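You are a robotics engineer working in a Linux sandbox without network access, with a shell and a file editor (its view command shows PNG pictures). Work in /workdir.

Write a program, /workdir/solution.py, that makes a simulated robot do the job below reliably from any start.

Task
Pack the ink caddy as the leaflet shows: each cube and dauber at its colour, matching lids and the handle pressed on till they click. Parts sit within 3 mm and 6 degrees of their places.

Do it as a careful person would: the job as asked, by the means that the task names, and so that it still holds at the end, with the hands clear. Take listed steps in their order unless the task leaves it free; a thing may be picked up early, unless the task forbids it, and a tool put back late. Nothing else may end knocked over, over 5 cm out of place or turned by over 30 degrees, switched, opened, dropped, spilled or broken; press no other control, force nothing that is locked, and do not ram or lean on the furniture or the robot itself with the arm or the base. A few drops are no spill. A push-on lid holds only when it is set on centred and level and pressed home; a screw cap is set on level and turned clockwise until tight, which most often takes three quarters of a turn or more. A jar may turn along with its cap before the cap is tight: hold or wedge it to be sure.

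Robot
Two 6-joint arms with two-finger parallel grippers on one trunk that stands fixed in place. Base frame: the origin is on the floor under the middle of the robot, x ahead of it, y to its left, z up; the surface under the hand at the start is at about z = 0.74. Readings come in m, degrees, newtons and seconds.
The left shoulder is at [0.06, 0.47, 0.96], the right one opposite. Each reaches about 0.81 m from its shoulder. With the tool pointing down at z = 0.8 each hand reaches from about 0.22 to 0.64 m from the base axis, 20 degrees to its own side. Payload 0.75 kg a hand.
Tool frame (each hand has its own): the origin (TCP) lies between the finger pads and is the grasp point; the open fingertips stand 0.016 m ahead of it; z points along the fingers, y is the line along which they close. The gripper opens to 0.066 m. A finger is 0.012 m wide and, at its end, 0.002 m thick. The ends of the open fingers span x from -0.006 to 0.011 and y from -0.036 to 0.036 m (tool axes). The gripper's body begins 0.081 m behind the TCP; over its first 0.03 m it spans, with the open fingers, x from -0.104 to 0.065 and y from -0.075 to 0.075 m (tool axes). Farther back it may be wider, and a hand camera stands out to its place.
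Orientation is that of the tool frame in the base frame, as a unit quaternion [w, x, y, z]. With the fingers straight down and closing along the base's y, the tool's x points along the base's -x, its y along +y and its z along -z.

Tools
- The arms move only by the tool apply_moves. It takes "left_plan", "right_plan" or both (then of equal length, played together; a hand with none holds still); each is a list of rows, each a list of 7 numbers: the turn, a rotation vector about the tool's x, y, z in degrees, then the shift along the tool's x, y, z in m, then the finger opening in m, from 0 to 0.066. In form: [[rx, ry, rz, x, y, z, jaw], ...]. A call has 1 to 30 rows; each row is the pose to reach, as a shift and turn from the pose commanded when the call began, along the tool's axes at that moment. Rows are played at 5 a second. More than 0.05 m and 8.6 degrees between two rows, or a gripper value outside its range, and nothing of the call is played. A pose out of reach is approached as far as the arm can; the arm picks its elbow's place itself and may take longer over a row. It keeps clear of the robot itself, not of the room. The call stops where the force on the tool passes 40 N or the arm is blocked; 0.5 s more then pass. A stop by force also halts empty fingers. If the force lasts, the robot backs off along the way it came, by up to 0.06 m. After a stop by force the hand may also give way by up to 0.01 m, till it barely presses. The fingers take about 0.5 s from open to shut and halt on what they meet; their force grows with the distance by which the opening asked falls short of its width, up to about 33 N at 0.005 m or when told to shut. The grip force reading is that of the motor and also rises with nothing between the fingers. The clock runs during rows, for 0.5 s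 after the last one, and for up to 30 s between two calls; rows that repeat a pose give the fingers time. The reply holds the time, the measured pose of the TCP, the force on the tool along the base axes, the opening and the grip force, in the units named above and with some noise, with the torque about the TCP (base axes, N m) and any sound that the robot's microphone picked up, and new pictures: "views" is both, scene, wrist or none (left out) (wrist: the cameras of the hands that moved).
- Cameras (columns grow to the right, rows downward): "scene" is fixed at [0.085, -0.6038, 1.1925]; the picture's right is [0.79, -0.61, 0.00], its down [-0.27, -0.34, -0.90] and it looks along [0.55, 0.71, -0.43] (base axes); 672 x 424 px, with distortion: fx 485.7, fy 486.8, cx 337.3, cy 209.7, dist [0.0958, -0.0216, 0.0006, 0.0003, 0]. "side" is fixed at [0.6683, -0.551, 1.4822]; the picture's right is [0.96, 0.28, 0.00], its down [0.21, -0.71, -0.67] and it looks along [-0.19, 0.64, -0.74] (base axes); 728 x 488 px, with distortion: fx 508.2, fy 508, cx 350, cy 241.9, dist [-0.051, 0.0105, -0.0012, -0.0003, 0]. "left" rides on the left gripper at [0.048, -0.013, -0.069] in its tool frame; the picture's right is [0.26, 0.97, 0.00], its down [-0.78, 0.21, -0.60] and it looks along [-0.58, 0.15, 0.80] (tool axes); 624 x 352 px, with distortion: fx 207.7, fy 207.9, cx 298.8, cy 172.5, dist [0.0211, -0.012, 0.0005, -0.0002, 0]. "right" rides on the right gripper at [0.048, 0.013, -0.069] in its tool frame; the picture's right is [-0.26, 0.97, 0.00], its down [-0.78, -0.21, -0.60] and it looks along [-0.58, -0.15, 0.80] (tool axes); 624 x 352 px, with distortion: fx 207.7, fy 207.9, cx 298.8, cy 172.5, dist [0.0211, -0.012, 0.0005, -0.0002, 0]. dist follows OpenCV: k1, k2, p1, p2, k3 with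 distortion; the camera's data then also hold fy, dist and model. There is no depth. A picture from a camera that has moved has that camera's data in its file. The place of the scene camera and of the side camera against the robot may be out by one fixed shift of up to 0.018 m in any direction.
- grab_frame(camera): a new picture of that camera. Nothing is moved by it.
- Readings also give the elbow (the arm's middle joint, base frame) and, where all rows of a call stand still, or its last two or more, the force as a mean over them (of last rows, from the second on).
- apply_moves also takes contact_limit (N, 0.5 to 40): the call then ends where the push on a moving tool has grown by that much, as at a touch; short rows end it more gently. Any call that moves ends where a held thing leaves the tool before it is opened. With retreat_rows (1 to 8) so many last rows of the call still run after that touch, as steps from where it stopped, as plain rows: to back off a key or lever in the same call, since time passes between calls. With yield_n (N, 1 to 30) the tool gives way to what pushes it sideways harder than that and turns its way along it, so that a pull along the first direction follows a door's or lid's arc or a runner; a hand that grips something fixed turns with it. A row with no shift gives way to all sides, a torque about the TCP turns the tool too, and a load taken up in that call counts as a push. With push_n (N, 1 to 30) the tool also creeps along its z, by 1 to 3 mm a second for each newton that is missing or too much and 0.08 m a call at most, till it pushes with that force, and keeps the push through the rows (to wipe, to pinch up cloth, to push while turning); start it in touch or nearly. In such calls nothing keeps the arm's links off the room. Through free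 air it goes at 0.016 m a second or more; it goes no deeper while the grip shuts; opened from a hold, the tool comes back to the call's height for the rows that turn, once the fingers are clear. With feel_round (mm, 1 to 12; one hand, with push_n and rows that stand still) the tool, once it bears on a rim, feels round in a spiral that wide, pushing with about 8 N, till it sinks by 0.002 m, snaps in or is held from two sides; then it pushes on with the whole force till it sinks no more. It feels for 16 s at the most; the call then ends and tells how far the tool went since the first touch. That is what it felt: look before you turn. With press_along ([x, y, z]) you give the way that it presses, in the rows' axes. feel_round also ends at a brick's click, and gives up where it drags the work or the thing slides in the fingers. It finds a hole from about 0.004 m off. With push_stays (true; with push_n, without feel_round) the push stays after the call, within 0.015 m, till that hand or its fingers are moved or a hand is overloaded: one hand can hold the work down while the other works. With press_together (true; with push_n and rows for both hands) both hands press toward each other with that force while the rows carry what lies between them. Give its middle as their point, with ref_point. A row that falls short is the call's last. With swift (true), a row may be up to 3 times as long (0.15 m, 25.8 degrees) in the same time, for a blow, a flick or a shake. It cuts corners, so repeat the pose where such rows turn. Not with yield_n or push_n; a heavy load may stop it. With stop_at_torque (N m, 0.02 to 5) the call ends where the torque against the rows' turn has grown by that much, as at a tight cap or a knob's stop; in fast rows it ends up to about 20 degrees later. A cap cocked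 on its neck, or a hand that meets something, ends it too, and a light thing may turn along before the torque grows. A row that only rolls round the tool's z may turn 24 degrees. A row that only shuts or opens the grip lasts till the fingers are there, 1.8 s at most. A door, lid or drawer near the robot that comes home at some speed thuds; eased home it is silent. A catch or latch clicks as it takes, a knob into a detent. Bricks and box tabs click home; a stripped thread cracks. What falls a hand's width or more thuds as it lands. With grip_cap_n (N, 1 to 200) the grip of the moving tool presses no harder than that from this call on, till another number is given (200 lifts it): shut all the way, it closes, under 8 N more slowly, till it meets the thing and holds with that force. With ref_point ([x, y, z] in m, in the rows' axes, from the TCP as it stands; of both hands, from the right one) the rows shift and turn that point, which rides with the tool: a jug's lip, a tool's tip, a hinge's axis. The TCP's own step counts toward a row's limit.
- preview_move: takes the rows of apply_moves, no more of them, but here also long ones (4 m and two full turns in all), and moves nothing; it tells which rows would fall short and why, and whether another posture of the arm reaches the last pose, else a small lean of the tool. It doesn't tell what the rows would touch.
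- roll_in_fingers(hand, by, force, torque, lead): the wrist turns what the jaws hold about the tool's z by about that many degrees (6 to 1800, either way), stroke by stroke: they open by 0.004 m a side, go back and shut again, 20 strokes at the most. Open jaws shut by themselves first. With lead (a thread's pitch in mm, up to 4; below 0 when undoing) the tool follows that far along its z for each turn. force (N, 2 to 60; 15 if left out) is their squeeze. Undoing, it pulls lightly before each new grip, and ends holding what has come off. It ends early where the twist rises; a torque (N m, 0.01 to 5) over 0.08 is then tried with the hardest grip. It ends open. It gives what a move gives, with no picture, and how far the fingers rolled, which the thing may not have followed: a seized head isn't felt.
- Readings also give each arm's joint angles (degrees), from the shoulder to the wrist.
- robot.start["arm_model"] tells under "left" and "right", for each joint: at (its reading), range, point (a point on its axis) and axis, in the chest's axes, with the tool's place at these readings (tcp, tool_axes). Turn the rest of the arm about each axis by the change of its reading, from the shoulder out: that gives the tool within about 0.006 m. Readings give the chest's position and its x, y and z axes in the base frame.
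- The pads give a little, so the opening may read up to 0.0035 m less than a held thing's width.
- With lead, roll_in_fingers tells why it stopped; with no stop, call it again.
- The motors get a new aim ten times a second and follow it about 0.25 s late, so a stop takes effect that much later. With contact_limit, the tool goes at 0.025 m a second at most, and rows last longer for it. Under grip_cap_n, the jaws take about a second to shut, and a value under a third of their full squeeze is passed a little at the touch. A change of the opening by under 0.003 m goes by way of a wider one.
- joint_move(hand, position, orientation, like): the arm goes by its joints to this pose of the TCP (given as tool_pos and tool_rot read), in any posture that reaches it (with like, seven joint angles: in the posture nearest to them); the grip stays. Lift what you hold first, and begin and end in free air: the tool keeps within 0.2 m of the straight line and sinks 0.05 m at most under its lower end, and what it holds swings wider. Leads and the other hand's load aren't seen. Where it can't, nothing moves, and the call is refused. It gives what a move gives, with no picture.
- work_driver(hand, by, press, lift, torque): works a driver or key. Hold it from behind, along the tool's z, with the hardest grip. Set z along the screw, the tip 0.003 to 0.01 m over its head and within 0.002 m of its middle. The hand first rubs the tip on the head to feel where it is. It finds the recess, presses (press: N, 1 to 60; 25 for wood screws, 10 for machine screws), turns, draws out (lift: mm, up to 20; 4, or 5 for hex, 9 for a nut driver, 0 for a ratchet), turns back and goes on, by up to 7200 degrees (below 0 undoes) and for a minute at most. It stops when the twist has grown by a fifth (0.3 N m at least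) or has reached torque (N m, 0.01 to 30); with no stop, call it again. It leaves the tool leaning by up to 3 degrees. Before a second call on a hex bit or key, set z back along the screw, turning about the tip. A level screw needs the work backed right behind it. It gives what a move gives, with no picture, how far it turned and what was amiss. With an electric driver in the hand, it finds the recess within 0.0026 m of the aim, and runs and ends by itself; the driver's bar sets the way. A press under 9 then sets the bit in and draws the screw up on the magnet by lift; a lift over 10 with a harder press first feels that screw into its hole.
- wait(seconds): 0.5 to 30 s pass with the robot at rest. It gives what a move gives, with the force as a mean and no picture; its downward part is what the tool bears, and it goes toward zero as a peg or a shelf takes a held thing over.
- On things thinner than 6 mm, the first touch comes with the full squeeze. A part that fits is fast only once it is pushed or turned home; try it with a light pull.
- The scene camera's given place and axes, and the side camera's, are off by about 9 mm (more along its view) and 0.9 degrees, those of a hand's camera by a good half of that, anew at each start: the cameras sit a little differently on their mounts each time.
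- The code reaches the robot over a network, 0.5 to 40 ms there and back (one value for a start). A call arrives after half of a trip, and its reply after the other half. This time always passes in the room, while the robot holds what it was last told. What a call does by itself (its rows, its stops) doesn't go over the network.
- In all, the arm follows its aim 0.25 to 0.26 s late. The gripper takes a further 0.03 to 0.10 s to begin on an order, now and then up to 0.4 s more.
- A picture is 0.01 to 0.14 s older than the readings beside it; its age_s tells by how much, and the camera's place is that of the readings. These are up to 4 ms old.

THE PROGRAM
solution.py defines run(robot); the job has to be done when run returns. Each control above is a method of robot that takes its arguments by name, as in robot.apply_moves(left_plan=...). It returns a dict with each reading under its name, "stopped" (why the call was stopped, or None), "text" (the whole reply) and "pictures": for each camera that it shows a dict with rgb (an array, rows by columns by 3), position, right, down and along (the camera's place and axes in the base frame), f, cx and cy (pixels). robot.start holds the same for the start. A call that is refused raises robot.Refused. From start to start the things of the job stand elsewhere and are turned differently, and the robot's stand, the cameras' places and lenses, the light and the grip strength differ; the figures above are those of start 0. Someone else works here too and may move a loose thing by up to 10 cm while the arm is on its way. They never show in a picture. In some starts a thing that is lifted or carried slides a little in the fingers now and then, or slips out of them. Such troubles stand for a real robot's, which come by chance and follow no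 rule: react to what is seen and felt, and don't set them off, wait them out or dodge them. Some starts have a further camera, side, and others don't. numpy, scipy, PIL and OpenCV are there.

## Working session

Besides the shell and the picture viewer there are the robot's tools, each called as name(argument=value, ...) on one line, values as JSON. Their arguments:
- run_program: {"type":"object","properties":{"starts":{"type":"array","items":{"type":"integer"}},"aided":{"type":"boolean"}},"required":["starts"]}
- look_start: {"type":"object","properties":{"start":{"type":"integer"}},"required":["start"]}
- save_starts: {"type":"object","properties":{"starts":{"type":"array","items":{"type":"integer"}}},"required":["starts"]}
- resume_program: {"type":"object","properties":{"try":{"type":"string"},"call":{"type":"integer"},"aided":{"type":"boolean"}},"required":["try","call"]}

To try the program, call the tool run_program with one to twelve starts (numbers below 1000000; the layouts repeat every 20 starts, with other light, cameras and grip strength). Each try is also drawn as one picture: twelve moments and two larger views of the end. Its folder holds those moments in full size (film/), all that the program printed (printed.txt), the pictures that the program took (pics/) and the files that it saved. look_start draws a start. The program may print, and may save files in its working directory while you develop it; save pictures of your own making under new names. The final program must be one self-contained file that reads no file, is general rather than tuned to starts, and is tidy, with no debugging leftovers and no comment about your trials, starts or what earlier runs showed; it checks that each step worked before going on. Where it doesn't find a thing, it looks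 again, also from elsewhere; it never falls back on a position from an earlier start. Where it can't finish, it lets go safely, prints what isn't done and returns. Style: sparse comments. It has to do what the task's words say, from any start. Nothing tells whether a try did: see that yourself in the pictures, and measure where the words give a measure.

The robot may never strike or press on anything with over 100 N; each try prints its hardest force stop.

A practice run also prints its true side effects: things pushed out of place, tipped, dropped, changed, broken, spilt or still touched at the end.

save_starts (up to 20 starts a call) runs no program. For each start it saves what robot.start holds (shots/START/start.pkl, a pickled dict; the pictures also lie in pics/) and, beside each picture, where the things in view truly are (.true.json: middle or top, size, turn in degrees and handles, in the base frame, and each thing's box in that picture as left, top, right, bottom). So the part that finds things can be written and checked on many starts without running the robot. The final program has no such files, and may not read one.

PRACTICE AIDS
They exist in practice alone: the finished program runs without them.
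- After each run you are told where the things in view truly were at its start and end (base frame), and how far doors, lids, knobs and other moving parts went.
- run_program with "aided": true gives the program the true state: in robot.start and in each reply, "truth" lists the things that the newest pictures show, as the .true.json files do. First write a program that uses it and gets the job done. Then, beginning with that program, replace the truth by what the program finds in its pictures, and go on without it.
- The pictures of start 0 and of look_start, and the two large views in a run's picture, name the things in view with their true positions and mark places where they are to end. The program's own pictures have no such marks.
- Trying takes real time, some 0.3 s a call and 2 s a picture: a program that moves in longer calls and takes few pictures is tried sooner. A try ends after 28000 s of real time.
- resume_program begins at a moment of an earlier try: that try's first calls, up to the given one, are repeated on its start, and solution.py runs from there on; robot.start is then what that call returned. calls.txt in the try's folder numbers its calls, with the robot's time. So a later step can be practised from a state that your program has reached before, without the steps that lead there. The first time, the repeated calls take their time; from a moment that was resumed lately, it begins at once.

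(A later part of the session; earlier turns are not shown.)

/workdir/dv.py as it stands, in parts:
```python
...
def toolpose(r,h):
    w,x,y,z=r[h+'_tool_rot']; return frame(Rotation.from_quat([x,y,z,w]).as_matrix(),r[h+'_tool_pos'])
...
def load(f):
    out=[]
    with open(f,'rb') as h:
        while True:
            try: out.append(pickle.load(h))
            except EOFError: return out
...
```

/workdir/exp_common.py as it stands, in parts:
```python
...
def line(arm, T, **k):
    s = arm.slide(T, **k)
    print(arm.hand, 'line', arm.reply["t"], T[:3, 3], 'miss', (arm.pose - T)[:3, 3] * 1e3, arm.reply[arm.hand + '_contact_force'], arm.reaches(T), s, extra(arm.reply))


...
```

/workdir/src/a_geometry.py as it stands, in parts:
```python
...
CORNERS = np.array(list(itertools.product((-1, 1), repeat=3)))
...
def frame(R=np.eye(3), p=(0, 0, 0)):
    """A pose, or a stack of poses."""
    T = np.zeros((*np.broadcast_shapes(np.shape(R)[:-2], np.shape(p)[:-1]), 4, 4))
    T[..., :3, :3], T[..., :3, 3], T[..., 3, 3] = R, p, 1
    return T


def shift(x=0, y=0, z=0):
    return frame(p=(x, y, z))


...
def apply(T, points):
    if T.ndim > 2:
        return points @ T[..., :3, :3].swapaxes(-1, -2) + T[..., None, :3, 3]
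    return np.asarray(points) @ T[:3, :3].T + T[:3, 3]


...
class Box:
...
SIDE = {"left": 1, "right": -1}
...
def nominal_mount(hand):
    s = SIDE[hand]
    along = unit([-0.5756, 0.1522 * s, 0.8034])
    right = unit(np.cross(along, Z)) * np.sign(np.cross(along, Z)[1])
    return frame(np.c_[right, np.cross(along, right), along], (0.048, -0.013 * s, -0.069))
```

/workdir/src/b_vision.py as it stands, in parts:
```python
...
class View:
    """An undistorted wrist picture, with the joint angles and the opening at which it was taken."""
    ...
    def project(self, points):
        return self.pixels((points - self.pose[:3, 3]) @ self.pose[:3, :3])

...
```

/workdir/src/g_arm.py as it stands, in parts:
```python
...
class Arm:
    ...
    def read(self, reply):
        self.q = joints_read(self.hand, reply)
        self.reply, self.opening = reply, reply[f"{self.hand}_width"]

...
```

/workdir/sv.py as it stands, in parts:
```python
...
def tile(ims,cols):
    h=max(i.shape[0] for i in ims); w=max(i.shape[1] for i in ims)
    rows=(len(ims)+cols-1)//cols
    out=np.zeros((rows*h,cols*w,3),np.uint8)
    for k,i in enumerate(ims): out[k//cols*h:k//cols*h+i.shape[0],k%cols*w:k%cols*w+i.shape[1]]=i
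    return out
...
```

```bash
cd /workdir && cat sv.py u10.py dv.py rec.py mk.sh exp11.py ed.py
```

```text
exec(open('/workdir/dv.py').read())
def survey(s):
    import glob
    d=sorted(glob.glob(f'/workdir/runs/0[12][09]_start{s}'))[-1]
    c,caddy,vs=pickle.load(open(d+'/survey.pkl','rb'))
    cal=Calibration(); cal.__dict__.update(c)
    views=[]
    pics=[r['pictures'][o['camera']] for n,o,r in load(d+'/calls.pkl') if n=='grab_frame']
    for x,p in zip(vs,pics):
        v=View(p,x['hand'],x['q'],x['opening']); v.pose,v.tool=x['pose'],x['tool']; hide_fingers(v,cal.mounts[v.hand]); views.append(v)
    calls=load(d+'/calls.pkl')
    tr={}
    for n,o,r in calls:
        if isinstance(r,dict):
            for t in r.get('truth',[]) or []: tr[t['name']]=t
    return cal,caddy,views,tr,calls
def raw(v): return np.clip(v.rgb,0,255).astype(np.uint8)[:,:,::-1].copy()
def tile(ims,cols):
    h=max(i.shape[0] for i in ims); w=max(i.shape[1] for i in ims)
    rows=(len(ims)+cols-1)//cols
    out=np.zeros((rows*h,cols*w,3),np.uint8)
    for k,i in enumerate(ims): out[k//cols*h:k//cols*h+i.shape[0],k%cols*w:k%cols*w+i.shape[1]]=i
    return out
def white_points():
    return np.array([[u*MM,s*v*MM,DECK] for u in(-88,-28,28,88) for v in (45,60,72) for s in (1,-1)]+[[u*MM,0,SPINE] for u in (-72,-28,28,72)])
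def whites(views,caddy):
    W={}
    for h in SIDE:
        cs=[]
        for v in [v for v in views if v.hand==h][:2]:
            P=apply(caddy,white_points()); c=sample(v.rgb,v.project(P))[v.shows(P)]; cs.append(c)
        c=np.vstack(cs); lum=np.median(c.mean(1)); c=c[np.argsort(c.max(1))[:max(8,(c.max(1)<245).sum())]]
        W[h]=np.median(c/c.mean(1,keepdims=True),0)*lum
    return W
def hsv(v,W): return cv2.cvtColor((v.rgb/W[v.hand]).astype(np.float32),cv2.COLOR_RGB2HSV)
def world(s,recal=True):
    old,caddy,views,tr,calls=survey(s)
    cal=Calibration(); cal.errors={h:np.r_[old.offsets[h],np.zeros(9)] for h in SIDE}; cal.mounts,cal.fingers=old.mounts,old.fingers
    for v in views: v.shades={}
    for k in (0,1,5,6):
        f=fit_pose([views[k]],caddy_edges,caddy,spread(3,10),(4,3,2,2))
        if deg(views[k].q[2])>21: cal.add_sighting('caddy',views[k],f)
        cal.whites[views[k].hand]=caddy_white(views[k],f.pose)
    for v in views: cal.place(v)
    sc=Scene(); sc.caddy=caddy
    sc.slots=read_slots([views[k] for k in (0,1,5,6)],caddy); sc.leaflet=seek_leaflet(views)
    for h,mat in sc.mats.items():
        mat.pose=seek_mat(views,h)
        for v in views:
            f=fit_pose([v],mat.edges,mat.pose,spread(1,6),(10,8,6,4,3,2,2))
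            if f.share>.6 and f.count>40 and deg(v.q[2])>21: cal.add_sighting(h,v,f)
    cal.solve()
    for v in views: cal.place(v)
    sc.caddy=cal.pose_of('caddy')
    for h,mat in sc.mats.items(): mat.pose=cal.pose_of(h)
    return cal,sc,views,tr
def cached(s):
    old,caddy,views,tr,calls=survey(s)
    c,caddy,slots,leaf,mats,poses=pickle.load(open(f'/workdir/v/world{s}.pkl','rb'))
    cal=Calibration(); cal.__dict__.update(c); sc=Scene(); sc.caddy,sc.slots,sc.leaflet=caddy,slots,leaf
    for h in mats: sc.mats[h].pose=mats[h]
    for p,T in zip(sc.parts,poses): p.pose=T
    for v in views: v.shades={}; cal.place(v)
    return cal,sc,views,tr
exec(open('sv.py').read())
for s in map(int,sys.argv[1:]):
    t0=time.time(); cal,sc,views,tr=world(s); t1=time.time()
    res=np.array([twist_of(inv(cal.tool(h,q)@cal.mounts[h]@seen)@cal.pose_of(m))*[57,57,57,1e3,1e3,1e3] for h,q,seen,w,m in cal.sightings])
    off=(sc.caddy[:3,3]-tr['weighted ink caddy']['centre'])*[1,1,0]
    print(s,len(res),'rms',np.sqrt((res**2).mean(0)),'off',off[:2]*1e3,list(sc.slots.values())[:2])
    out=[]
    for p in sc.parts[:-1]:
        p.pose,score=sc.find(p,views)
        n=str(p).replace(' cube',' ink cube')
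        if p.pose is None: out.append(f'{p} NONE'); continue
        if n in tr:
            e=(p.middle-off-tr[n]['centre'])*1e3; dt=tilt_of(p.pose)-tr[n]['tilt']
            if norm(e)>4.5 or abs(dt)>5 or score<.45: out.append(f'{p} {score:.2f} {e.round(0)} tilt {tilt_of(p.pose):.0f}/{tr[n]["tilt"]}')
        elif score<.45: out.append(f'{p} {score:.2f} {p.middle}')
    print('   ',round(t1-t0,1),round(time.time()-t1,1),'; '.join(out))
    pickle.dump((cal.__dict__,sc.caddy,sc.slots,sc.leaflet,{h:m.pose for h,m in sc.mats.items()},[p.pose for p in sc.parts]),open(f'v/world{s}.pkl','wb'))
import glob,pickle,time,sys,json
exec(''.join(open(f).read() for f in sorted(glob.glob('/workdir/src/*.py'))))
from mont import mont
from lg import groups
np.set_printoptions(precision=2,suppress=True,linewidth=170)
def toolpose(r,h):
    w,x,y,z=r[h+'_tool_rot']; return frame(Rotation.from_quat([x,y,z,w]).as_matrix(),r[h+'_tool_pos'])
def mkview(h,pic,r):
    T=toolpose(r,h); v=View(pic,h,inverse(h,T),r[h+'_width']); v.tool=T; v.pose=T@nominal_mount(h); v.hand=h; return v
def darkmask(v):
    d=(v.rgb.max(2)<62).astype(np.uint8); d=cv2.morphologyEx(d,cv2.MORPH_OPEN,np.ones((5,5)))
    n,l=cv2.connectedComponents(d); m=np.isin(l,[k for k in np.unique(l[-3:]) if k]); v.free*=1-cv2.dilate(m.astype(np.uint8),np.ones((7,7)))
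def draw(v,items,scale=2,crop=None,gamma=1):
    im=cv2.resize((255*(np.clip(v.rgb,0,255)/255)**gamma).astype(np.uint8)[:,:,::-1],None,fx=scale,fy=scale,interpolation=cv2.INTER_CUBIC)
    for model,T in items:
        e=model(apply(inv(T),v.pose[:3,3]))
        if not len(e): continue
        seen,n,found,st=match_edges(v,inv(v.pose)@T,e,2); at=v.project(apply(T,e[:,:3]))
        for p,s,f,k in zip(at,seen,found,st):
            c=(255,0,255) if not s else (0,255,0) if k>0 and norm(f-p)<.8 else (0,0,255)
            if abs(p).max()<2000: cv2.circle(im,tuple((((p+.5)*scale-.5)*16).astype(int)),16,c,-1,cv2.LINE_AA,4)
    if crop is not None: im=im[max(0,int(crop[0]*scale)):int(crop[1]*scale),max(0,int(crop[2]*scale)):int(crop[3]*scale)]
    return im.copy()
def calibrate(fingers,groups_,verbose=True):
    C=Calibration()
    for g in fingers: C.add_fingers(g[0],fit_fingers(mkview(*g),g[0]))
    for grp in groups_:
      cad=None
      for g in grp:
        v=mkview(*g); C.place(v); hide_fingers(v,C.mounts[v.hand]); t=time.time()
        f=Fit(None) if cad is None else fit_pose([v],caddy_edges,cad,spread(3,10),(10,8,6,4,3,2,2))
        if f.share<.7:
            f=seek_caddy(v)
            if cad is not None and abs(wrap(yaw_of(f.pose)-yaw_of(cad)))>1.5: f=fit_pose([v],caddy_edges,f.pose@frame(rz(np.pi)),spread(4,15),(2,2))
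        if f.share<.7 or f.count<50: print('skip',f.share); continue
        if cad is None: C.add_place(f.pose)
        else:
            if verbose: print(v.hand,'pred err',twist_of(inv(cad)@f.pose)*[57,57,57,1e3,1e3,1e3],round(f.share,2),round(f.count),end=' ')
        cad=C.add_sighting(v,f)
        if verbose: print(cad[:2,3]*1e3,deg(C.offsets[v.hand]),round(time.time()-t,2))
    return C,cad
def loadview(f):
    d,Ts=pickle.load(open(f,'rb')); v=View.__new__(View); v.__dict__.update(d); return v,Ts
def load(f):
    out=[]
    with open(f,'rb') as h:
        while True:
            try: out.append(pickle.load(h))
            except EOFError: return out
def show(T): return f"{T[:3,3]*1e3} {deg(turn_of(T[:3,:3]))}"
def around(v,p,r=45):
    x,y=v.project(np.array([p]))[0]; return (y-r,y+r,x-r,x+r)
# ---------------------------------------------------------------- development only
import pickle, time
np.set_printoptions(precision=2, suppress=True, linewidth=170)


class Recorder:
    def __init__(self, robot):
        self.robot, self.start, self.Refused, self.calls = robot, robot.start, robot.Refused, 0
        self.file = open("calls.pkl", "wb")
        pickle.dump(("start", {}, robot.start), self.file)

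    def __getattr__(self, name):
        if name.startswith("__"):

        def call(**options):
            self.calls += 1
            try:
                reply = getattr(self.robot, name)(**options)
            except self.Refused as refusal:
                pickle.dump((name, options, str(refusal)), self.file)
                raise
            pickle.dump((name, options, reply), self.file)
            self.file.flush()
            return reply
        return call


def show(T):
    return f"{T[:3, 3] * 1e3} {deg(turn_of(T[:3, :3]))}"


def extra(reply):
    return [line for line in reply["text"].split("\n") if not line.startswith(("left", "right", "chest", "t:"))]


#!/bin/bash
cd /workdir; cat src/[a-z]_*.py rec.py "$@" > solution.py
def run(robot):
    robot = Recorder(robot)
    cal = Calibration()
    L, R = Arm(robot, "left", cal), Arm(robot, "right", cal)
    for a in (L, R):
        cal.add_fingers(a.hand, fit_fingers(View(robot.start["pictures"][a.hand], a.hand, a.q, a.opening), a.hand))
        a.synchronise()
    L.swing(L.joints_for(pointing((.33, .4, .98))))
    P = [pointing((.44, -.04, .93), 30, 5)]
    steps = [0, .01, .03, .06, .1, .06, .03, .01, 0]
    P += [pointing((.49 - d * .7, .005 - d * .7, .865), 55, 15) for d in steps]
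    P += [pointing((.49, .005, .865), 55, l) for l in (20, 30, 20, 15)]
    P += [pointing((.44, -.04, z), 30, 15) for z in (.86, .9, .96, .9, .86)]
    for T in P:
        R.swing(R.joints_for(T)); R.look()
def sub(f,a,b):
    f='/workdir/'+f; s=open(f).read(); assert s.count(a)==1,(f,a,s.count(a)); open(f,'w').write(s.replace(a,b))
def between(f,a,b,new):
    f='/workdir/'+f; s=open(f).read(); assert s.count(a)==1,(f,a,s.count(a)); i=s.index(a); j=s.index(b,i+len(a)) if b else len(s); open(f,'w').write(s[:i]+new+s[j:])
```

View /workdir/start0/pics/000_side.png

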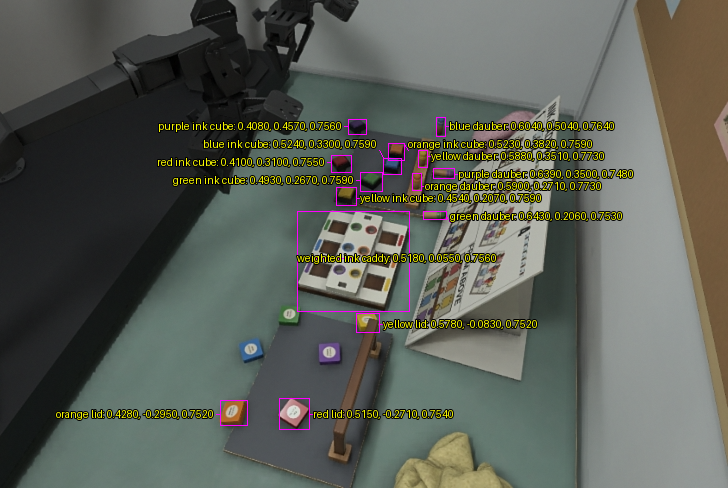

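```bash
cd /workdir && cat exp_common.py exp10.py; ls runs; cat show_truth.py
```

```text
TRUTH = {}


def truth(name):
    t = TRUTH[name]
    return flat(t["centre"][0] + .005, t["centre"][1], rad(t["yaw"]), t["foot_top_z"][0])


def restore(robot, name):
    cal = Calibration()
    d, la, ra, caddy, tr = pickle.load(open(name, "rb"))
    cal.__dict__.update(d)
    TRUTH.update({t["name"]: t for t in tr})
    L, R = Arm(robot, "left", cal), Arm(robot, "right", cal)
    L.synchronise(); R.synchronise()
    return cal, L, R, caddy


def save(name, cal, L, R, caddy):
    pickle.dump((cal.__dict__, 0, 0, caddy, list(TRUTH.values())), open(name, "wb"))


def locate(view, part, guess, sigma, grid=(-6, 0, 6), others=()):
    fits = [fit_pose([view], part.edges, moved(guess, np.array([a, b, 0]) * MM), sigma, others=others) for a in grid for b in grid]
    return max(fits, key=lambda f: f.count)


def go(arm, T):
    arm.swing(arm.joints_for(T))
    print(arm.hand, 'go', arm.reply["t"], T[:3, 3], 'miss', (arm.pose - T)[:3, 3] * 1e3, arm.reaches(T))


def line(arm, T, **k):
    s = arm.slide(T, **k)
    print(arm.hand, 'line', arm.reply["t"], T[:3, 3], 'miss', (arm.pose - T)[:3, 3] * 1e3, arm.reply[arm.hand + '_contact_force'], arm.reaches(T), s, extra(arm.reply))


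def settle(arm, T, n=3):
    for i in range(n):
        miss = (T - arm.pose)[:3, 3]
        if norm(miss[:2]) < .0005: break
        line(arm, T)


def nearest_turn(pose, yaw, period=np.pi / 2):
    return pose @ frame(rz(round((yaw - yaw_of(pose)) / period) * period))


def dump(view, items, name, scale=2):
    im = cv2.resize(np.clip(view.rgb, 0, 255).astype(np.uint8)[:, :, ::-1], None, fx=scale, fy=scale, interpolation=cv2.INTER_CUBIC)
    for model, T in items:
        e = model(apply(inv(T), view.pose[:3, 3]))
        seen, n, found, st = match_edges(view, inv(view.pose) @ T, e, 2)
        for p, s, f, k in zip(view.project(apply(T, e[:, :3])), seen, found, st):
            c = (255, 0, 255) if not s else (0, 255, 0) if k > 0 and norm(f - p) < .8 else (0, 0, 255)
            if abs(p).max() < 2000: cv2.circle(im, tuple((((p + .5) * scale - .5) * 16).astype(int)), 20, c, -1, cv2.LINE_AA, 4)
    cv2.imwrite(name + ".png", im)
    pickle.dump((view.__dict__, [T for _, T in items]), open(name + ".pkl", "wb"))


def pick(arm, part, pose, height, lean=0, heading=0, open_by=.012, name='p'):
    pose = nearest_turn(pose, rad(heading))
    def grasp(pose):
        return pointing(apply(pose, height * Z), deg(yaw_of(pose)), lean) @ shift(*-TIP)
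    arm.jaw = OPEN
    go(arm, moved(grasp(pose), np.array([.02, 0, .05])))
    v = arm.look(); f = locate(v, part, pose, spread([1, 1, 8], [8, 8, 2])); pose = f.pose
    print(part, show(pose), f.share, f.count); dump(v, [(part.edges, pose)], name + '1')
    arm.jaw = part.width + open_by
    line(arm, moved(grasp(pose), np.array([0, 0, .02])))
    v = arm.look(); f = locate(v, part, pose, spread([1, 1, 4], [4, 4, 2]), (-3, 0, 3)); pose = f.pose
    print(part, show(pose), f.share, f.count); dump(v, [(part.edges, pose)], name + '2')
    line(arm, grasp(pose))
    arm.grip(0)
    held = inv(arm.pose) @ pose
    print('width', arm.opening, arm.reply[arm.hand + '_finger_force'], 'held', show(held))
    line(arm, moved(arm.pose, .06 * Z))
    return held


def hover(arm, part, held, caddy, place, up, name):
    v = arm.look()
    f = locate(v, part, v.tool @ held, spread(3, 3), (-2, 0, 2)); held = inv(v.tool) @ f.pose
    c = fit_pose([v], caddy_edges, caddy, spread(1.5, 4), (8, 6, 4, 3, 2, 2), others=[b.placed(f.pose) for b in part.boxes])
    print('held', show(held), f.share, f.count, 'caddy', show(c.pose), c.share, c.count)
    print('   in place', show(inv(c.pose @ place) @ f.pose))
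    dump(v, [(part.edges, f.pose), (caddy_edges, c.pose)], name)
    return held, c.pose


def seen_truth(arm, name):
    r = arm.robot.grab_frame(camera="scene")
    t = [t for t in r["truth"] if t["name"] == name]
    c = [t for t in r["truth"] if "caddy" in t["name"]]
    return [(t["centre"], t["yaw"], t["tilt"], t["foot_top_z"]) for t in t + c]


def centred(held, height):
    """The grip centres the part and turns it square to the pads."""
    y = np.sign(held[1, 1]) * Y
    z = unit(held[:3, 2] * [1, 0, 1])
    return frame(np.c_[np.cross(y, z), y, z], held[:3, 3] * [1, 0, 1])


def sight(arm, cal, guess, new=False):
    v = arm.look()
    f = Fit(None) if guess is None else fit_pose([v], caddy_edges, guess, spread(3, 10), (10, 8, 6, 4, 3, 2, 2))
    if f.share < .7:
        f = seek_caddy(v)
        if guess is not None and abs(wrap(yaw_of(f.pose) - yaw_of(guess))) > 1.5:
            f = fit_pose([v], caddy_edges, f.pose @ frame(rz(np.pi)), spread(4, 15), (2, 2))
    print('caddy', round(f.share, 2), round(f.count))
    if f.share < .55: return guess, v
    if new: cal.add_place(f.pose)
    return cal.add_sighting(v, f), v


def run(robot):
    robot = Recorder(robot)
    cal = Calibration()
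    L, R = Arm(robot, "left", cal), Arm(robot, "right", cal)
    for a in (L, R):
        cal.add_fingers(a.hand, fit_fingers(View(robot.start["pictures"][a.hand], a.hand, a.q, a.opening), a.hand))
        a.synchronise()
    views, caddy = [], None
    def go(a, T): a.swing(a.joints_for(T))
    go(L, pointing((.33, .4, .98)))
    for a in (R, L):
        s = SIDE[a.hand]
        go(a, pointing((.44, .02 + .06 * s, .93), -30 * s, 5)); caddy, v = sight(a, cal, caddy, caddy is None); views.append(v)
        go(a, pointing(caddy[:3, 3] + (-.03, .05 * s, .13), -55 * s, 15)); caddy, v = sight(a, cal, caddy); views.append(v)
        for p, h, l in ([((.57, -.24, .94), 15, 0), ((.44, -.24, .93), 15, 0), ((.3, -.24, .93), 15, 0)] if s < 0 else
                        [((.6, .3, .92), -15, 5), ((.58, .44, .92), -15, 5), ((.46, .33, .93), -15, 0), ((.32, .33, .93), -15, 0)]):
            go(a, pointing(p, h, l)); views.append(a.look())
        go(a, pointing((.33, .4 * s, .98)))
    for v in views: cal.place(v)
    pickle.dump((cal.__dict__, caddy, [v.__dict__ for v in views]), open('survey.pkl', 'wb'))
002_start0
003_start0
004_start0
005_start7
006_start7
007_start0
008_start0
008_start12
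008_start7
009_start0
010_start0
011_start0
012_start0
013_start0
014_start0
015_start0
016_start0
017_start0
018_start0
019_start20
019_start21
019_start22
019_start23
019_start24
019_start25
019_start26
019_start27
019_start28
019_start29
020_start30
020_start31
020_start32
020_start33
020_start34
020_start35
020_start36
020_start37
020_start38
020_start39
021_start37
import json,glob,sys,pickle
for s in range(20):
    T={}
    for f in glob.glob(f'shots/{s}/pics/*.true.json'):
        for t in json.load(open(f))['things']: T[t['name']]=t
    d=pickle.load(open(f'shots/{s}/start.pkl','rb'))
    print('==',s,list(d['pictures']),d['left_tool_pos'],d['right_tool_pos'],d['chest position'], d['pictures']['scene']['position'])
    for n in sorted(T,key=lambda n:n.split()[-1]+n):
        t=T[n]; print('  ',n.ljust(20),t['centre'],t['size'],t['yaw'],t['tilt'],t['foot_top_z'],{k:v for k,v in t.items() if k not in('name','centre','size','yaw','tilt','foot_top_z','box')} or '')
```

```bash
cd /workdir && cat exp7.py exp8.py exp9.py; cat u2.py u19.py
```

```text
def run(robot):
    robot = Recorder(robot)
    cal, L, R, caddy = restore(robot, "/workdir/state1.pkl")
    caddy = nearest_turn(caddy, -np.pi / 2, np.pi)
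    colour, slot = "orange", (0, 1)
    part = Dauber(colour)
    held = pick(L, part, flat(.595, .271, 0, .749), .030, lean=15, name=colour, open_by=.02)
    held = centred(held, 0)
    place = frame(rz(np.pi / 2), hole(slot))
    go(L, caddy @ shift(0, 0, .05) @ place @ inv(held)); line(L, caddy @ shift(0, 0, .01) @ place @ inv(held))
    _, caddy = hover(L, part, held, caddy, place, .02, colour + '3')
    rep = lambda tag: print(tag, L.reply['t'], show(inv(caddy @ place) @ L.pose @ held), L.reply['left_contact_force'], extra(L.reply))
    for off in [(0, 0), (1.5, 0), (0, 1.5), (-1.5, 0), (0, -1.5), (0, 0)]:
        pose = lambda up: caddy @ place @ shift(off[0] * MM, off[1] * MM, up * MM) @ inv(held)
        line(L, pose(5)); rep('over')
        L.work([(pose(-5), 0 * Z)]); rep('in')
        print(off, seen_truth(L, colour + " dauber"))
        if off == (0, 0):
            for z in (-9, -13, -17, -21):
                if L.reply['left_contact_force'][2] > 12: break
                L.work([(pose(z), 0 * Z)]); rep(z)
            print(off, seen_truth(L, colour + " dauber"))
        if robot.calls < 45: line(L, pose(10))
        else: break
    L.work([(L.pose, 0 * Z)])
    L.grip(.03)
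    line(L, moved(L.pose, .05 * Z))
    v = L.look(); dump(v, [(part.edges, caddy @ place @ shift(0, 0, -.012))], colour + '6')
    L.jaw = OPEN
    for k, (p, h, l) in enumerate([((.36, .08, .82), -60, 40), ((.33, .06, .80), -30, 45), ((.40, .05, .84), -30, 0)]):
        go(L, pointing(p, h, l)); dump(L.look(), [], f'd{k}')
    go(L, pointing((.33, .4, .98)))
    part = Handle()
    go(R, pointing((.55, -.2, .9), 0, 25)); v = R.look()
    f = max([locate(v, part, flat(.6, -.215, rad(a), .749), spread([1, 1, 5], [10, 10, 2]), (-16, -8, 0, 8, 16)) for a in (75, 82, 90, 98, 105)], key=lambda f: f.count)
    print(show(f.pose), f.share, f.count); dump(v, [(part.edges, f.pose)], 'h0')
    save("/workdir/state2.pkl", cal, L, R, caddy); pickle.dump(f.pose, open('/workdir/handle.pkl', 'wb'))
    for k, (d, h, l) in enumerate([((0, 0, .12), 70, 15), ((0, -.03, .1), 90, 0), ((0, .02, .11), -90, 0)]):
        T = pointing(f.pose[:3, 3] + d, h, l)
        if not R.reaches(T): print('no', k); continue
        go(R, T); v = R.look()
        g = locate(v, part, f.pose, spread([1, 1, 3], [4, 4, 2]), (-4, 0, 4)); print(show(g.pose), g.share, g.count); dump(v, [(part.edges, g.pose)], f'h{k + 1}')
    print(robot.calls)


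def run(robot):
    robot = Recorder(robot)
    cal, L, R, caddy = restore(robot, "/workdir/state1.pkl")
    caddy = nearest_turn(caddy, np.pi / 2, np.pi)
    part = Handle()
    pose = flat(.6043, -.2197, rad(91), .749)
    go(R, pointing((.58, -.2, .9), 10, 15)); v = R.look()
    f = locate(v, part, pose, spread([1, 1, 3], [4, 4, 1]), (-4, 0, 4)); pose = f.pose
    print(show(f.pose), f.share, f.count); dump(v, [(part.edges, f.pose)], 'h0')
    grasp = lambda pose: pointing(apply(pose, .078 * Z), deg(yaw_of(pose)), 15) @ shift(*-TIP)
    R.jaw = .04
    go(R, moved(grasp(pose), .04 * Z)); v = R.look()
    f = locate(v, part, pose, spread([.5, .5, 2], [1, 4, 1]), (-2, 0, 2)); pose = f.pose
    print(show(f.pose), f.share, f.count); dump(v, [(part.edges, f.pose)], 'h1')
    line(R, moved(grasp(pose), .015 * Z)); line(R, grasp(pose)); R.grip(0)
    held = inv(R.pose) @ pose; print(R.opening, show(held)); held = centred(held, 0)
    line(R, moved(R.pose, .025 * Z), step=.005)
    line(R, moved(R.pose, .04 * Z))
    place = shift(0, 0, .032)
    go(R, caddy @ shift(0, 0, .05) @ place @ inv(held)); line(R, caddy @ shift(0, 0, .015) @ place @ inv(held))
    _, caddy = hover(R, part, held, caddy, place, .02, 'h2')
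    for k, (p, h, l) in enumerate([((.33, .22, .84), -80, 25), ((.27, .17, .85), -40, 25), ((.44, .17, .85), -130, 20)]):
        go(L, pointing(p, h, l)); v = L.look()
        c = fit_pose([v], caddy_edges, caddy, spread(1.5, 4), (8, 6, 4, 3, 2, 2))
        f = locate(v, part, c.pose @ inv(caddy) @ R.pose @ held, spread(2, 3), (-2, 0, 2))
        print(c.share, c.count, f.share, f.count, show(inv(c.pose @ place) @ f.pose), show(inv(caddy @ place) @ R.pose @ held))
        dump(v, [(part.edges, f.pose), (caddy_edges, c.pose)], f'l{k}')
    print(robot.calls)
    pickle.dump((held, caddy, [a.__dict__ | {'robot': 0, 'calibration': 0} for a in (L, R)]), open('/workdir/held2.pkl', 'wb'))
    rep = lambda tag: print(tag, R.reply['t'], show(inv(caddy @ place) @ R.pose @ held), R.reply['right_contact_force'], extra(R.reply), seen_truth(R, "handle"))
    pose = lambda up: caddy @ place @ shift(0, 0, up * MM) @ inv(held)
    line(R, pose(4)); rep('over')
    for z in (0, -4, -8, -12, -16):
        R.work([(pose(z), 0 * Z)]); rep(z)
        dump(L.look(), [], f'z{-z}')
        if R.reply['right_contact_force'][2] > 22: break


def run(robot):
    robot = Recorder(robot)
    cal = Calibration(); cal.__dict__.update(pickle.load(open("/workdir/state1.pkl", "rb"))[0])
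    held, caddy, states = pickle.load(open('/workdir/held2.pkl', 'rb'))
    L, R = Arm(robot, "left", cal), Arm(robot, "right", cal)
    for a, s in zip((L, R), states): a.__dict__.update(s | {'robot': robot, 'calibration': cal})
    place = shift(0, 0, .032)
    now = lambda: show(inv(caddy @ place) @ R.pose @ held)
    for off in [(0, 0, 0), (0, -1.5, 0), (0, -3, 0), (0, 1.5, 0), (0, 3, 0), (1.5, 0, 0), (3, 0, 0), (-1.5, 0, 0), (-3, 0, 0), (0, 0, .7), (0, 0, -.7), (0, 0, 1.4), (0, 0, -1.4), (0, 0, 0)]:
        pose = lambda up: caddy @ place @ frame(rz(rad(off[2])), (off[0] * MM, off[1] * MM, up * MM)) @ inv(held)
        line(R, pose(8)); line(R, pose(3)); a = now()
        R.work([(pose(-1), -6 * Z)]); b = now()
        R.work([(pose(-1), -14 * Z)])
        print('#', off, a, '|', b, '|', now(), R.reply['right_contact_force'], extra(R.reply))
        R.work([(pose(0), 0 * Z), (pose(4), 0 * Z)])
    line(R, pose(8)); line(R, pose(3))
    for z, F in ((-2, 10), (-6, 10), (-11, 5), (-12, 10), (-12, 16), (-12, 22), (-12, 26)):
        R.work([(pose(z), -F * Z)]); print('#', z, F, now(), R.reply['right_contact_force'], extra(R.reply))
    R.work([(R.pose, 0 * Z)]); R.grip(.04); line(R, moved(R.pose, .04 * Z))
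    v = L.look(); c = fit_pose([v], caddy_edges, caddy, spread(1.5, 4), (8, 6, 4, 3, 2, 2))
    f = locate(v, Handle(), c.pose @ shift(0, 0, .02), spread(2, 3), (-2, 0, 2)); print(f.share, show(inv(c.pose) @ f.pose)); dump(v, [(Handle().edges, f.pose)], 'end')
exec(open('sv.py').read())
def mosaic(views,cell=.0015,h=.752):
    y,x=np.meshgrid(np.arange(.6,-.55,-cell),np.arange(.86,.22,-cell))
    P=np.stack([x,y,0*x+h],-1)
    best=np.zeros(x.shape); out=np.zeros(x.shape+(3,),np.float32)
    for v in views:
        px=v.project(P); d=v.pose[:3,3]-P
        w=(sample(v.free,px)>.99)*(unit(d)[...,2]**3/norm(d,axis=-1)**.3)*(apply(inv(v.pose),P)[...,2]>.03)
        c=sample(v.rgb,px); m=w>best; out[m]=c[m]; best[m]=w[m]
    return out.astype(np.uint8)[:,:,::-1].copy()
if __name__=='__main__':
    ims=[]
    for s in map(int,sys.argv[1:]):
        cal,caddy,views,tr,calls=survey(s)
        im=mosaic(views,.0018); cv2.putText(im,str(s),(5,25),0,.8,(255,255,255),2); ims.append(im)
    cv2.imwrite('v/a.png',tile(ims,3))
exec(open('sv.py').read())
ims=[]
for s in (24,37):
  cal,sc,views,tr=cached(s)
  for p in sc.daubers:
    vs=sorted([v for v in views if v.shows(p.middle)[0]],key=lambda v:norm(v.pose[:3,3]-p.middle))[:2]
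    for v in vs: ims.append(cv2.resize(draw(v,[(p.edges,p.pose)],4,around(v,p.middle,36)),(300,300)))
cv2.imwrite('v/a.png',tile(ims,6))
```

```bash
cd /workdir && cat exp3.py exp6.py; OMP_NUM_THREADS=1 python u2.py 20 21 22 23 24 25 26 27 28
```

```text
def run(robot):
    robot = Recorder(robot)
    cal, L, R, caddy = restore(robot, "/workdir/state1.pkl")
    caddy = nearest_turn(caddy, -np.pi / 2, np.pi)
    for colour, slot, off in (("yellow", (1, 1), (0, 0)), ("green", (-1, -1), (.0015, .001))):
        part = Cube(colour)
        held = pick(L, part, truth(colour + " ink cube"), .009, name=colour)
        place = frame(rz(np.pi / 2), pocket(slot))
        aim = lambda up, off=(0, 0): caddy @ shift(*off, up) @ place @ inv(held)
        go(L, aim(.05)); line(L, aim(.02))
        held, caddy = hover(L, part, held, caddy, place, .02, colour + '3')
        line(L, aim(.009, off)); settle(L, aim(.009, off))
        held, caddy = hover(L, part, held, caddy, place, .009, colour + '4')
        L.press(6, 10)
        print('press', L.reply['t'], show(inv(caddy @ place) @ L.pose @ held), L.reply['left_contact_force'], extra(L.reply))
        L.press(10, 5, feel_round=3)
        print('feel', L.reply['t'], show(inv(caddy @ place) @ L.pose @ held), L.reply['left_contact_force'], extra(L.reply))
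        held, caddy = hover(L, part, held, caddy, place, 0, colour + '5')
        L.grip(.042)
        line(L, moved(L.pose, .05 * Z))
        v = L.look(); dump(v, [(part.edges, caddy @ place)], colour + '6')
    L.jaw = OPEN
    go(L, pointing((.33, .4, .98)))
    save("/workdir/state2.pkl", cal, L, R, caddy)


def run(robot):
    robot = Recorder(robot)
    cal, L, R, caddy = restore(robot, "/workdir/state1.pkl")
    caddy = nearest_turn(caddy, -np.pi / 2, np.pi)
    colour, slot = "green", (-1, -1)
    part = Cube(colour)
    held = centred(pick(L, part, truth(colour + " ink cube"), .010, lean=15, name=colour), .01)
    place = frame(rz(np.pi / 2), pocket(slot))
    go(L, caddy @ shift(0, 0, .05) @ place @ inv(held)); line(L, caddy @ shift(0, 0, .02) @ place @ inv(held))
    _, caddy = hover(L, part, held, caddy, place, .02, colour + '3')
    for corner in (np.array([-1, 1, 0]), np.array([1, -1, 0])):
      for off in [(1.5, 1.5), (-1.5, 1.5), (1.5, -1.5), (-1.5, -1.5), (0, 0)]:
        def pose(along, up, tilt):
            pivot = corner * .0165
            return caddy @ place @ shift(off[0] * MM, off[1] * MM, 0) @ shift(*(pivot + corner * along * MM + Z * up * MM)) @ frame(turn(np.cross(Z, corner) * rad(tilt))) @ shift(*-pivot) @ inv(held)
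        rep = lambda tag: print(tag, L.reply['t'], show(inv(caddy @ place) @ L.pose @ held), L.reply['left_contact_force'], extra(L.reply))
        side = (caddy @ place)[:3, :3] @ corner
        line(L, pose(-2, 10, 5))
        L.work([(pose(-2, 3, 5), -5 * Z)]); rep('dip')
        L.work([(pose(1.5, 3, 5), 3 * side - 6 * Z)]); rep('wall')
        L.work([(pose(1.5, 0, 0), 3 * side - 6 * Z)]); rep('level')
        L.work([(pose(0, 0, 0), -10 * Z)]); rep('home')
        print(off, seen_truth(L, colour + " ink cube"))
        if corner[0] < 0 or off != (0, 0): line(L, pose(0, 15, 0))
    L.work([(L.pose, 0 * Z)]); rep('unload')
    L.grip(.042)
    line(L, moved(L.pose, .05 * Z))
    v = L.look(); dump(v, [(part.edges, caddy @ place)], colour + '6')
    L.jaw = OPEN
    go(L, pointing((.33, .4, .98)))
    part = Lid(colour)
    held = centred(pick(R, part, flat(.452, -.109, rad(-78), .749), .003, lean=20, name='lid'), .01)
    place = frame(rz(np.pi / 2), pocket(slot, .0272))
    go(R, caddy @ shift(0, 0, .05) @ place @ inv(held)); line(R, caddy @ shift(0, 0, .012) @ place @ inv(held))
    _, caddy = hover(R, part, held, caddy, place, .02, 'lid3')
    save("/workdir/state2.pkl", cal, L, R, caddy); print('calls', robot.calls); pickle.dump((held, R.__dict__ | {'robot': 0, 'calibration': 0}), open('/workdir/held2.pkl', 'wb'))
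    rep = lambda tag: print(tag, R.reply['t'], show(inv(caddy @ place) @ R.pose @ held), R.reply['right_contact_force'], extra(R.reply), seen_truth(R, "green lid"))
    line(R, caddy @ shift(0, 0, .008) @ place @ inv(held))
    for F in (3, 8, 14, 20, 26, 0):
        R.work([(caddy @ place @ inv(held), -F * Z)]); rep(F)
    R.grip(.042)
    line(R, moved(R.pose, .05 * Z))
    v = R.look(); dump(v, [(part.edges, caddy @ place)], 'lid6'); rep('end')
```

View /workdir/v/a.png

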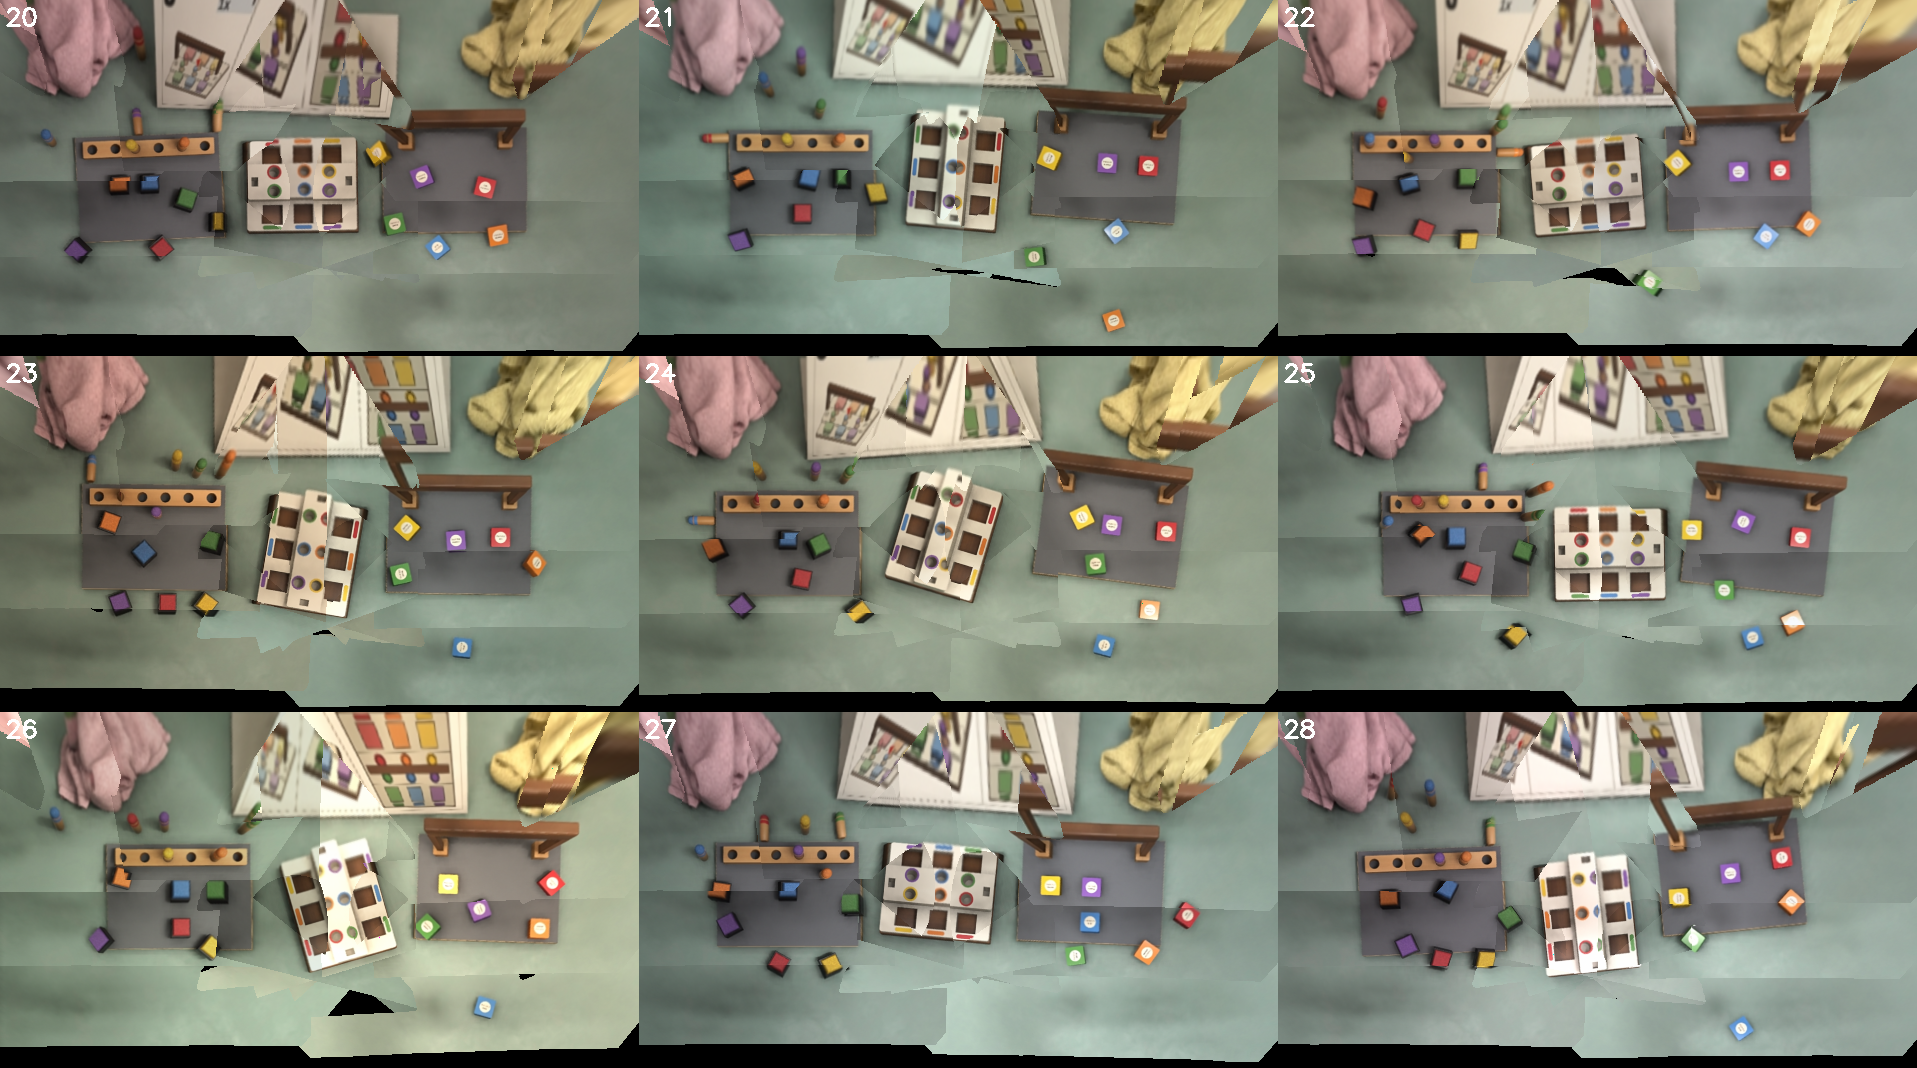

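```bash
cd /workdir && cat exp2.py | tail -50; cat > w1.py <<'EOF'
exec(open('sv.py').read())
ims=[]
for s,cam in ((7,'scene'),(7,'side'),(0,'side'),(12,'scene')):
    d=pickle.load(open(f'shots/{s}/start.pkl','rb'))
    if cam not in d['pictures']: continue
    p=d['pictures'][cam]; v=View(p,'left',None,0); v.pose=frame(np.c_[p['right'],p['down'],p['along']],p['position'])
    im=cv2.resize((255*(np.clip(v.rgb,0,255)/255)**.5).astype(np.uint8)[:,:,::-1],None,fx=3,fy=3,interpolation=cv2.INTER_CUBIC)
    for h in SIDE:
        T=toolpose(d,h)
        for b,c in ((Box(shift(-.0195,0,-.096),(.0845,.075,.015)),(0,255,0)),(Box(nominal_mount(h)@shift(0,0,-.012),(.021,.021,.012)),(0,0,255))):
            P=v.project(apply(T,b.corners))*3
            for i,j in itertools.combinations(range(8),2):
                if abs(CORNERS[i]-CORNERS[j]).sum()==2: cv2.line(im,tuple(P[i].astype(int)),tuple(P[j].astype(int)),c,1)
    x,y=(v.project(np.array([(np.array(d['left_tool_pos'])+d['right_tool_pos'])/2+.08*Z]))[0]*3).astype(int)
    ims.append(im[max(0,y-330):max(0,y-330)+660,max(0,x-480):max(0,x-480)+960])
cv2.imwrite('v/a.png',tile(ims,2))
EOF
OMP_NUM_THREADS=1 python w1.py
```

```text
def run(robot):
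    cal = Calibration(); rng = np.random.default_rng(1); data = []
    A2 = Arm(robot, "right", cal); A2.swing(A2.joints_for(pointing((.3, -.45, 1.))))
    hand = 'left'; A = Arm(robot, hand, cal)
    T = pointing((.35, .04, .83), -30, 10)
    x, y, z, w = Rotation.from_matrix(T[:3, :3]).as_quat()
    A.read(robot.joint_move(hand=hand, position=T[:3, 3].tolist(), orientation=[w, x, y, z])); c = inverse(hand, T)
    def to(c1, n, hold, tag):
        nonlocal c
        o = inv(forward(hand, c)); rows = []
        for e in eased(n):
            st = twist_of(o @ forward(hand, c + e * (c1 - c))); rows.append([*deg(st[:3]), *st[3:], OPEN])
        A.send(rows + rows[-1:] * hold); c = c1; data.append((hand, tag, c, A.q, A.reply["t"]))
    def wait(t):
        A.read(robot.wait(seconds=t)); data.append((hand, 'wait', c, A.q, A.reply["t"]))
    for k in range(3): wait(1)
    for d in (2, -2):
        to(c + rad(d) * np.array([1, 1.5, -1, 1, 1, 1]), 1, 0, 'step')
        for t in (.5, .5, .5, 1, 2, 4): wait(t)
    for d in [1] * 16 + [-1] * 16:
        to(c + rad(d) * np.array([.05, .2, -.1, .1, .1, .1]), 1, 3, 'stair')
    pickle.dump(data, open('id.pkl', 'wb'))
    c = np.array([x[2] for x in data]); q = np.array([x[3] for x in data]); d = data
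    for i in range(1, len(d)):
        print(f'{d[i][1]:6}{d[i][4]-d[i-1][4]:4.1f}', ' | '.join(f'{deg(q[i,j]-q[i-1,j]):6.2f} {deg(c[i,j]-q[i,j]):5.2f}' for j in range(6)))
```

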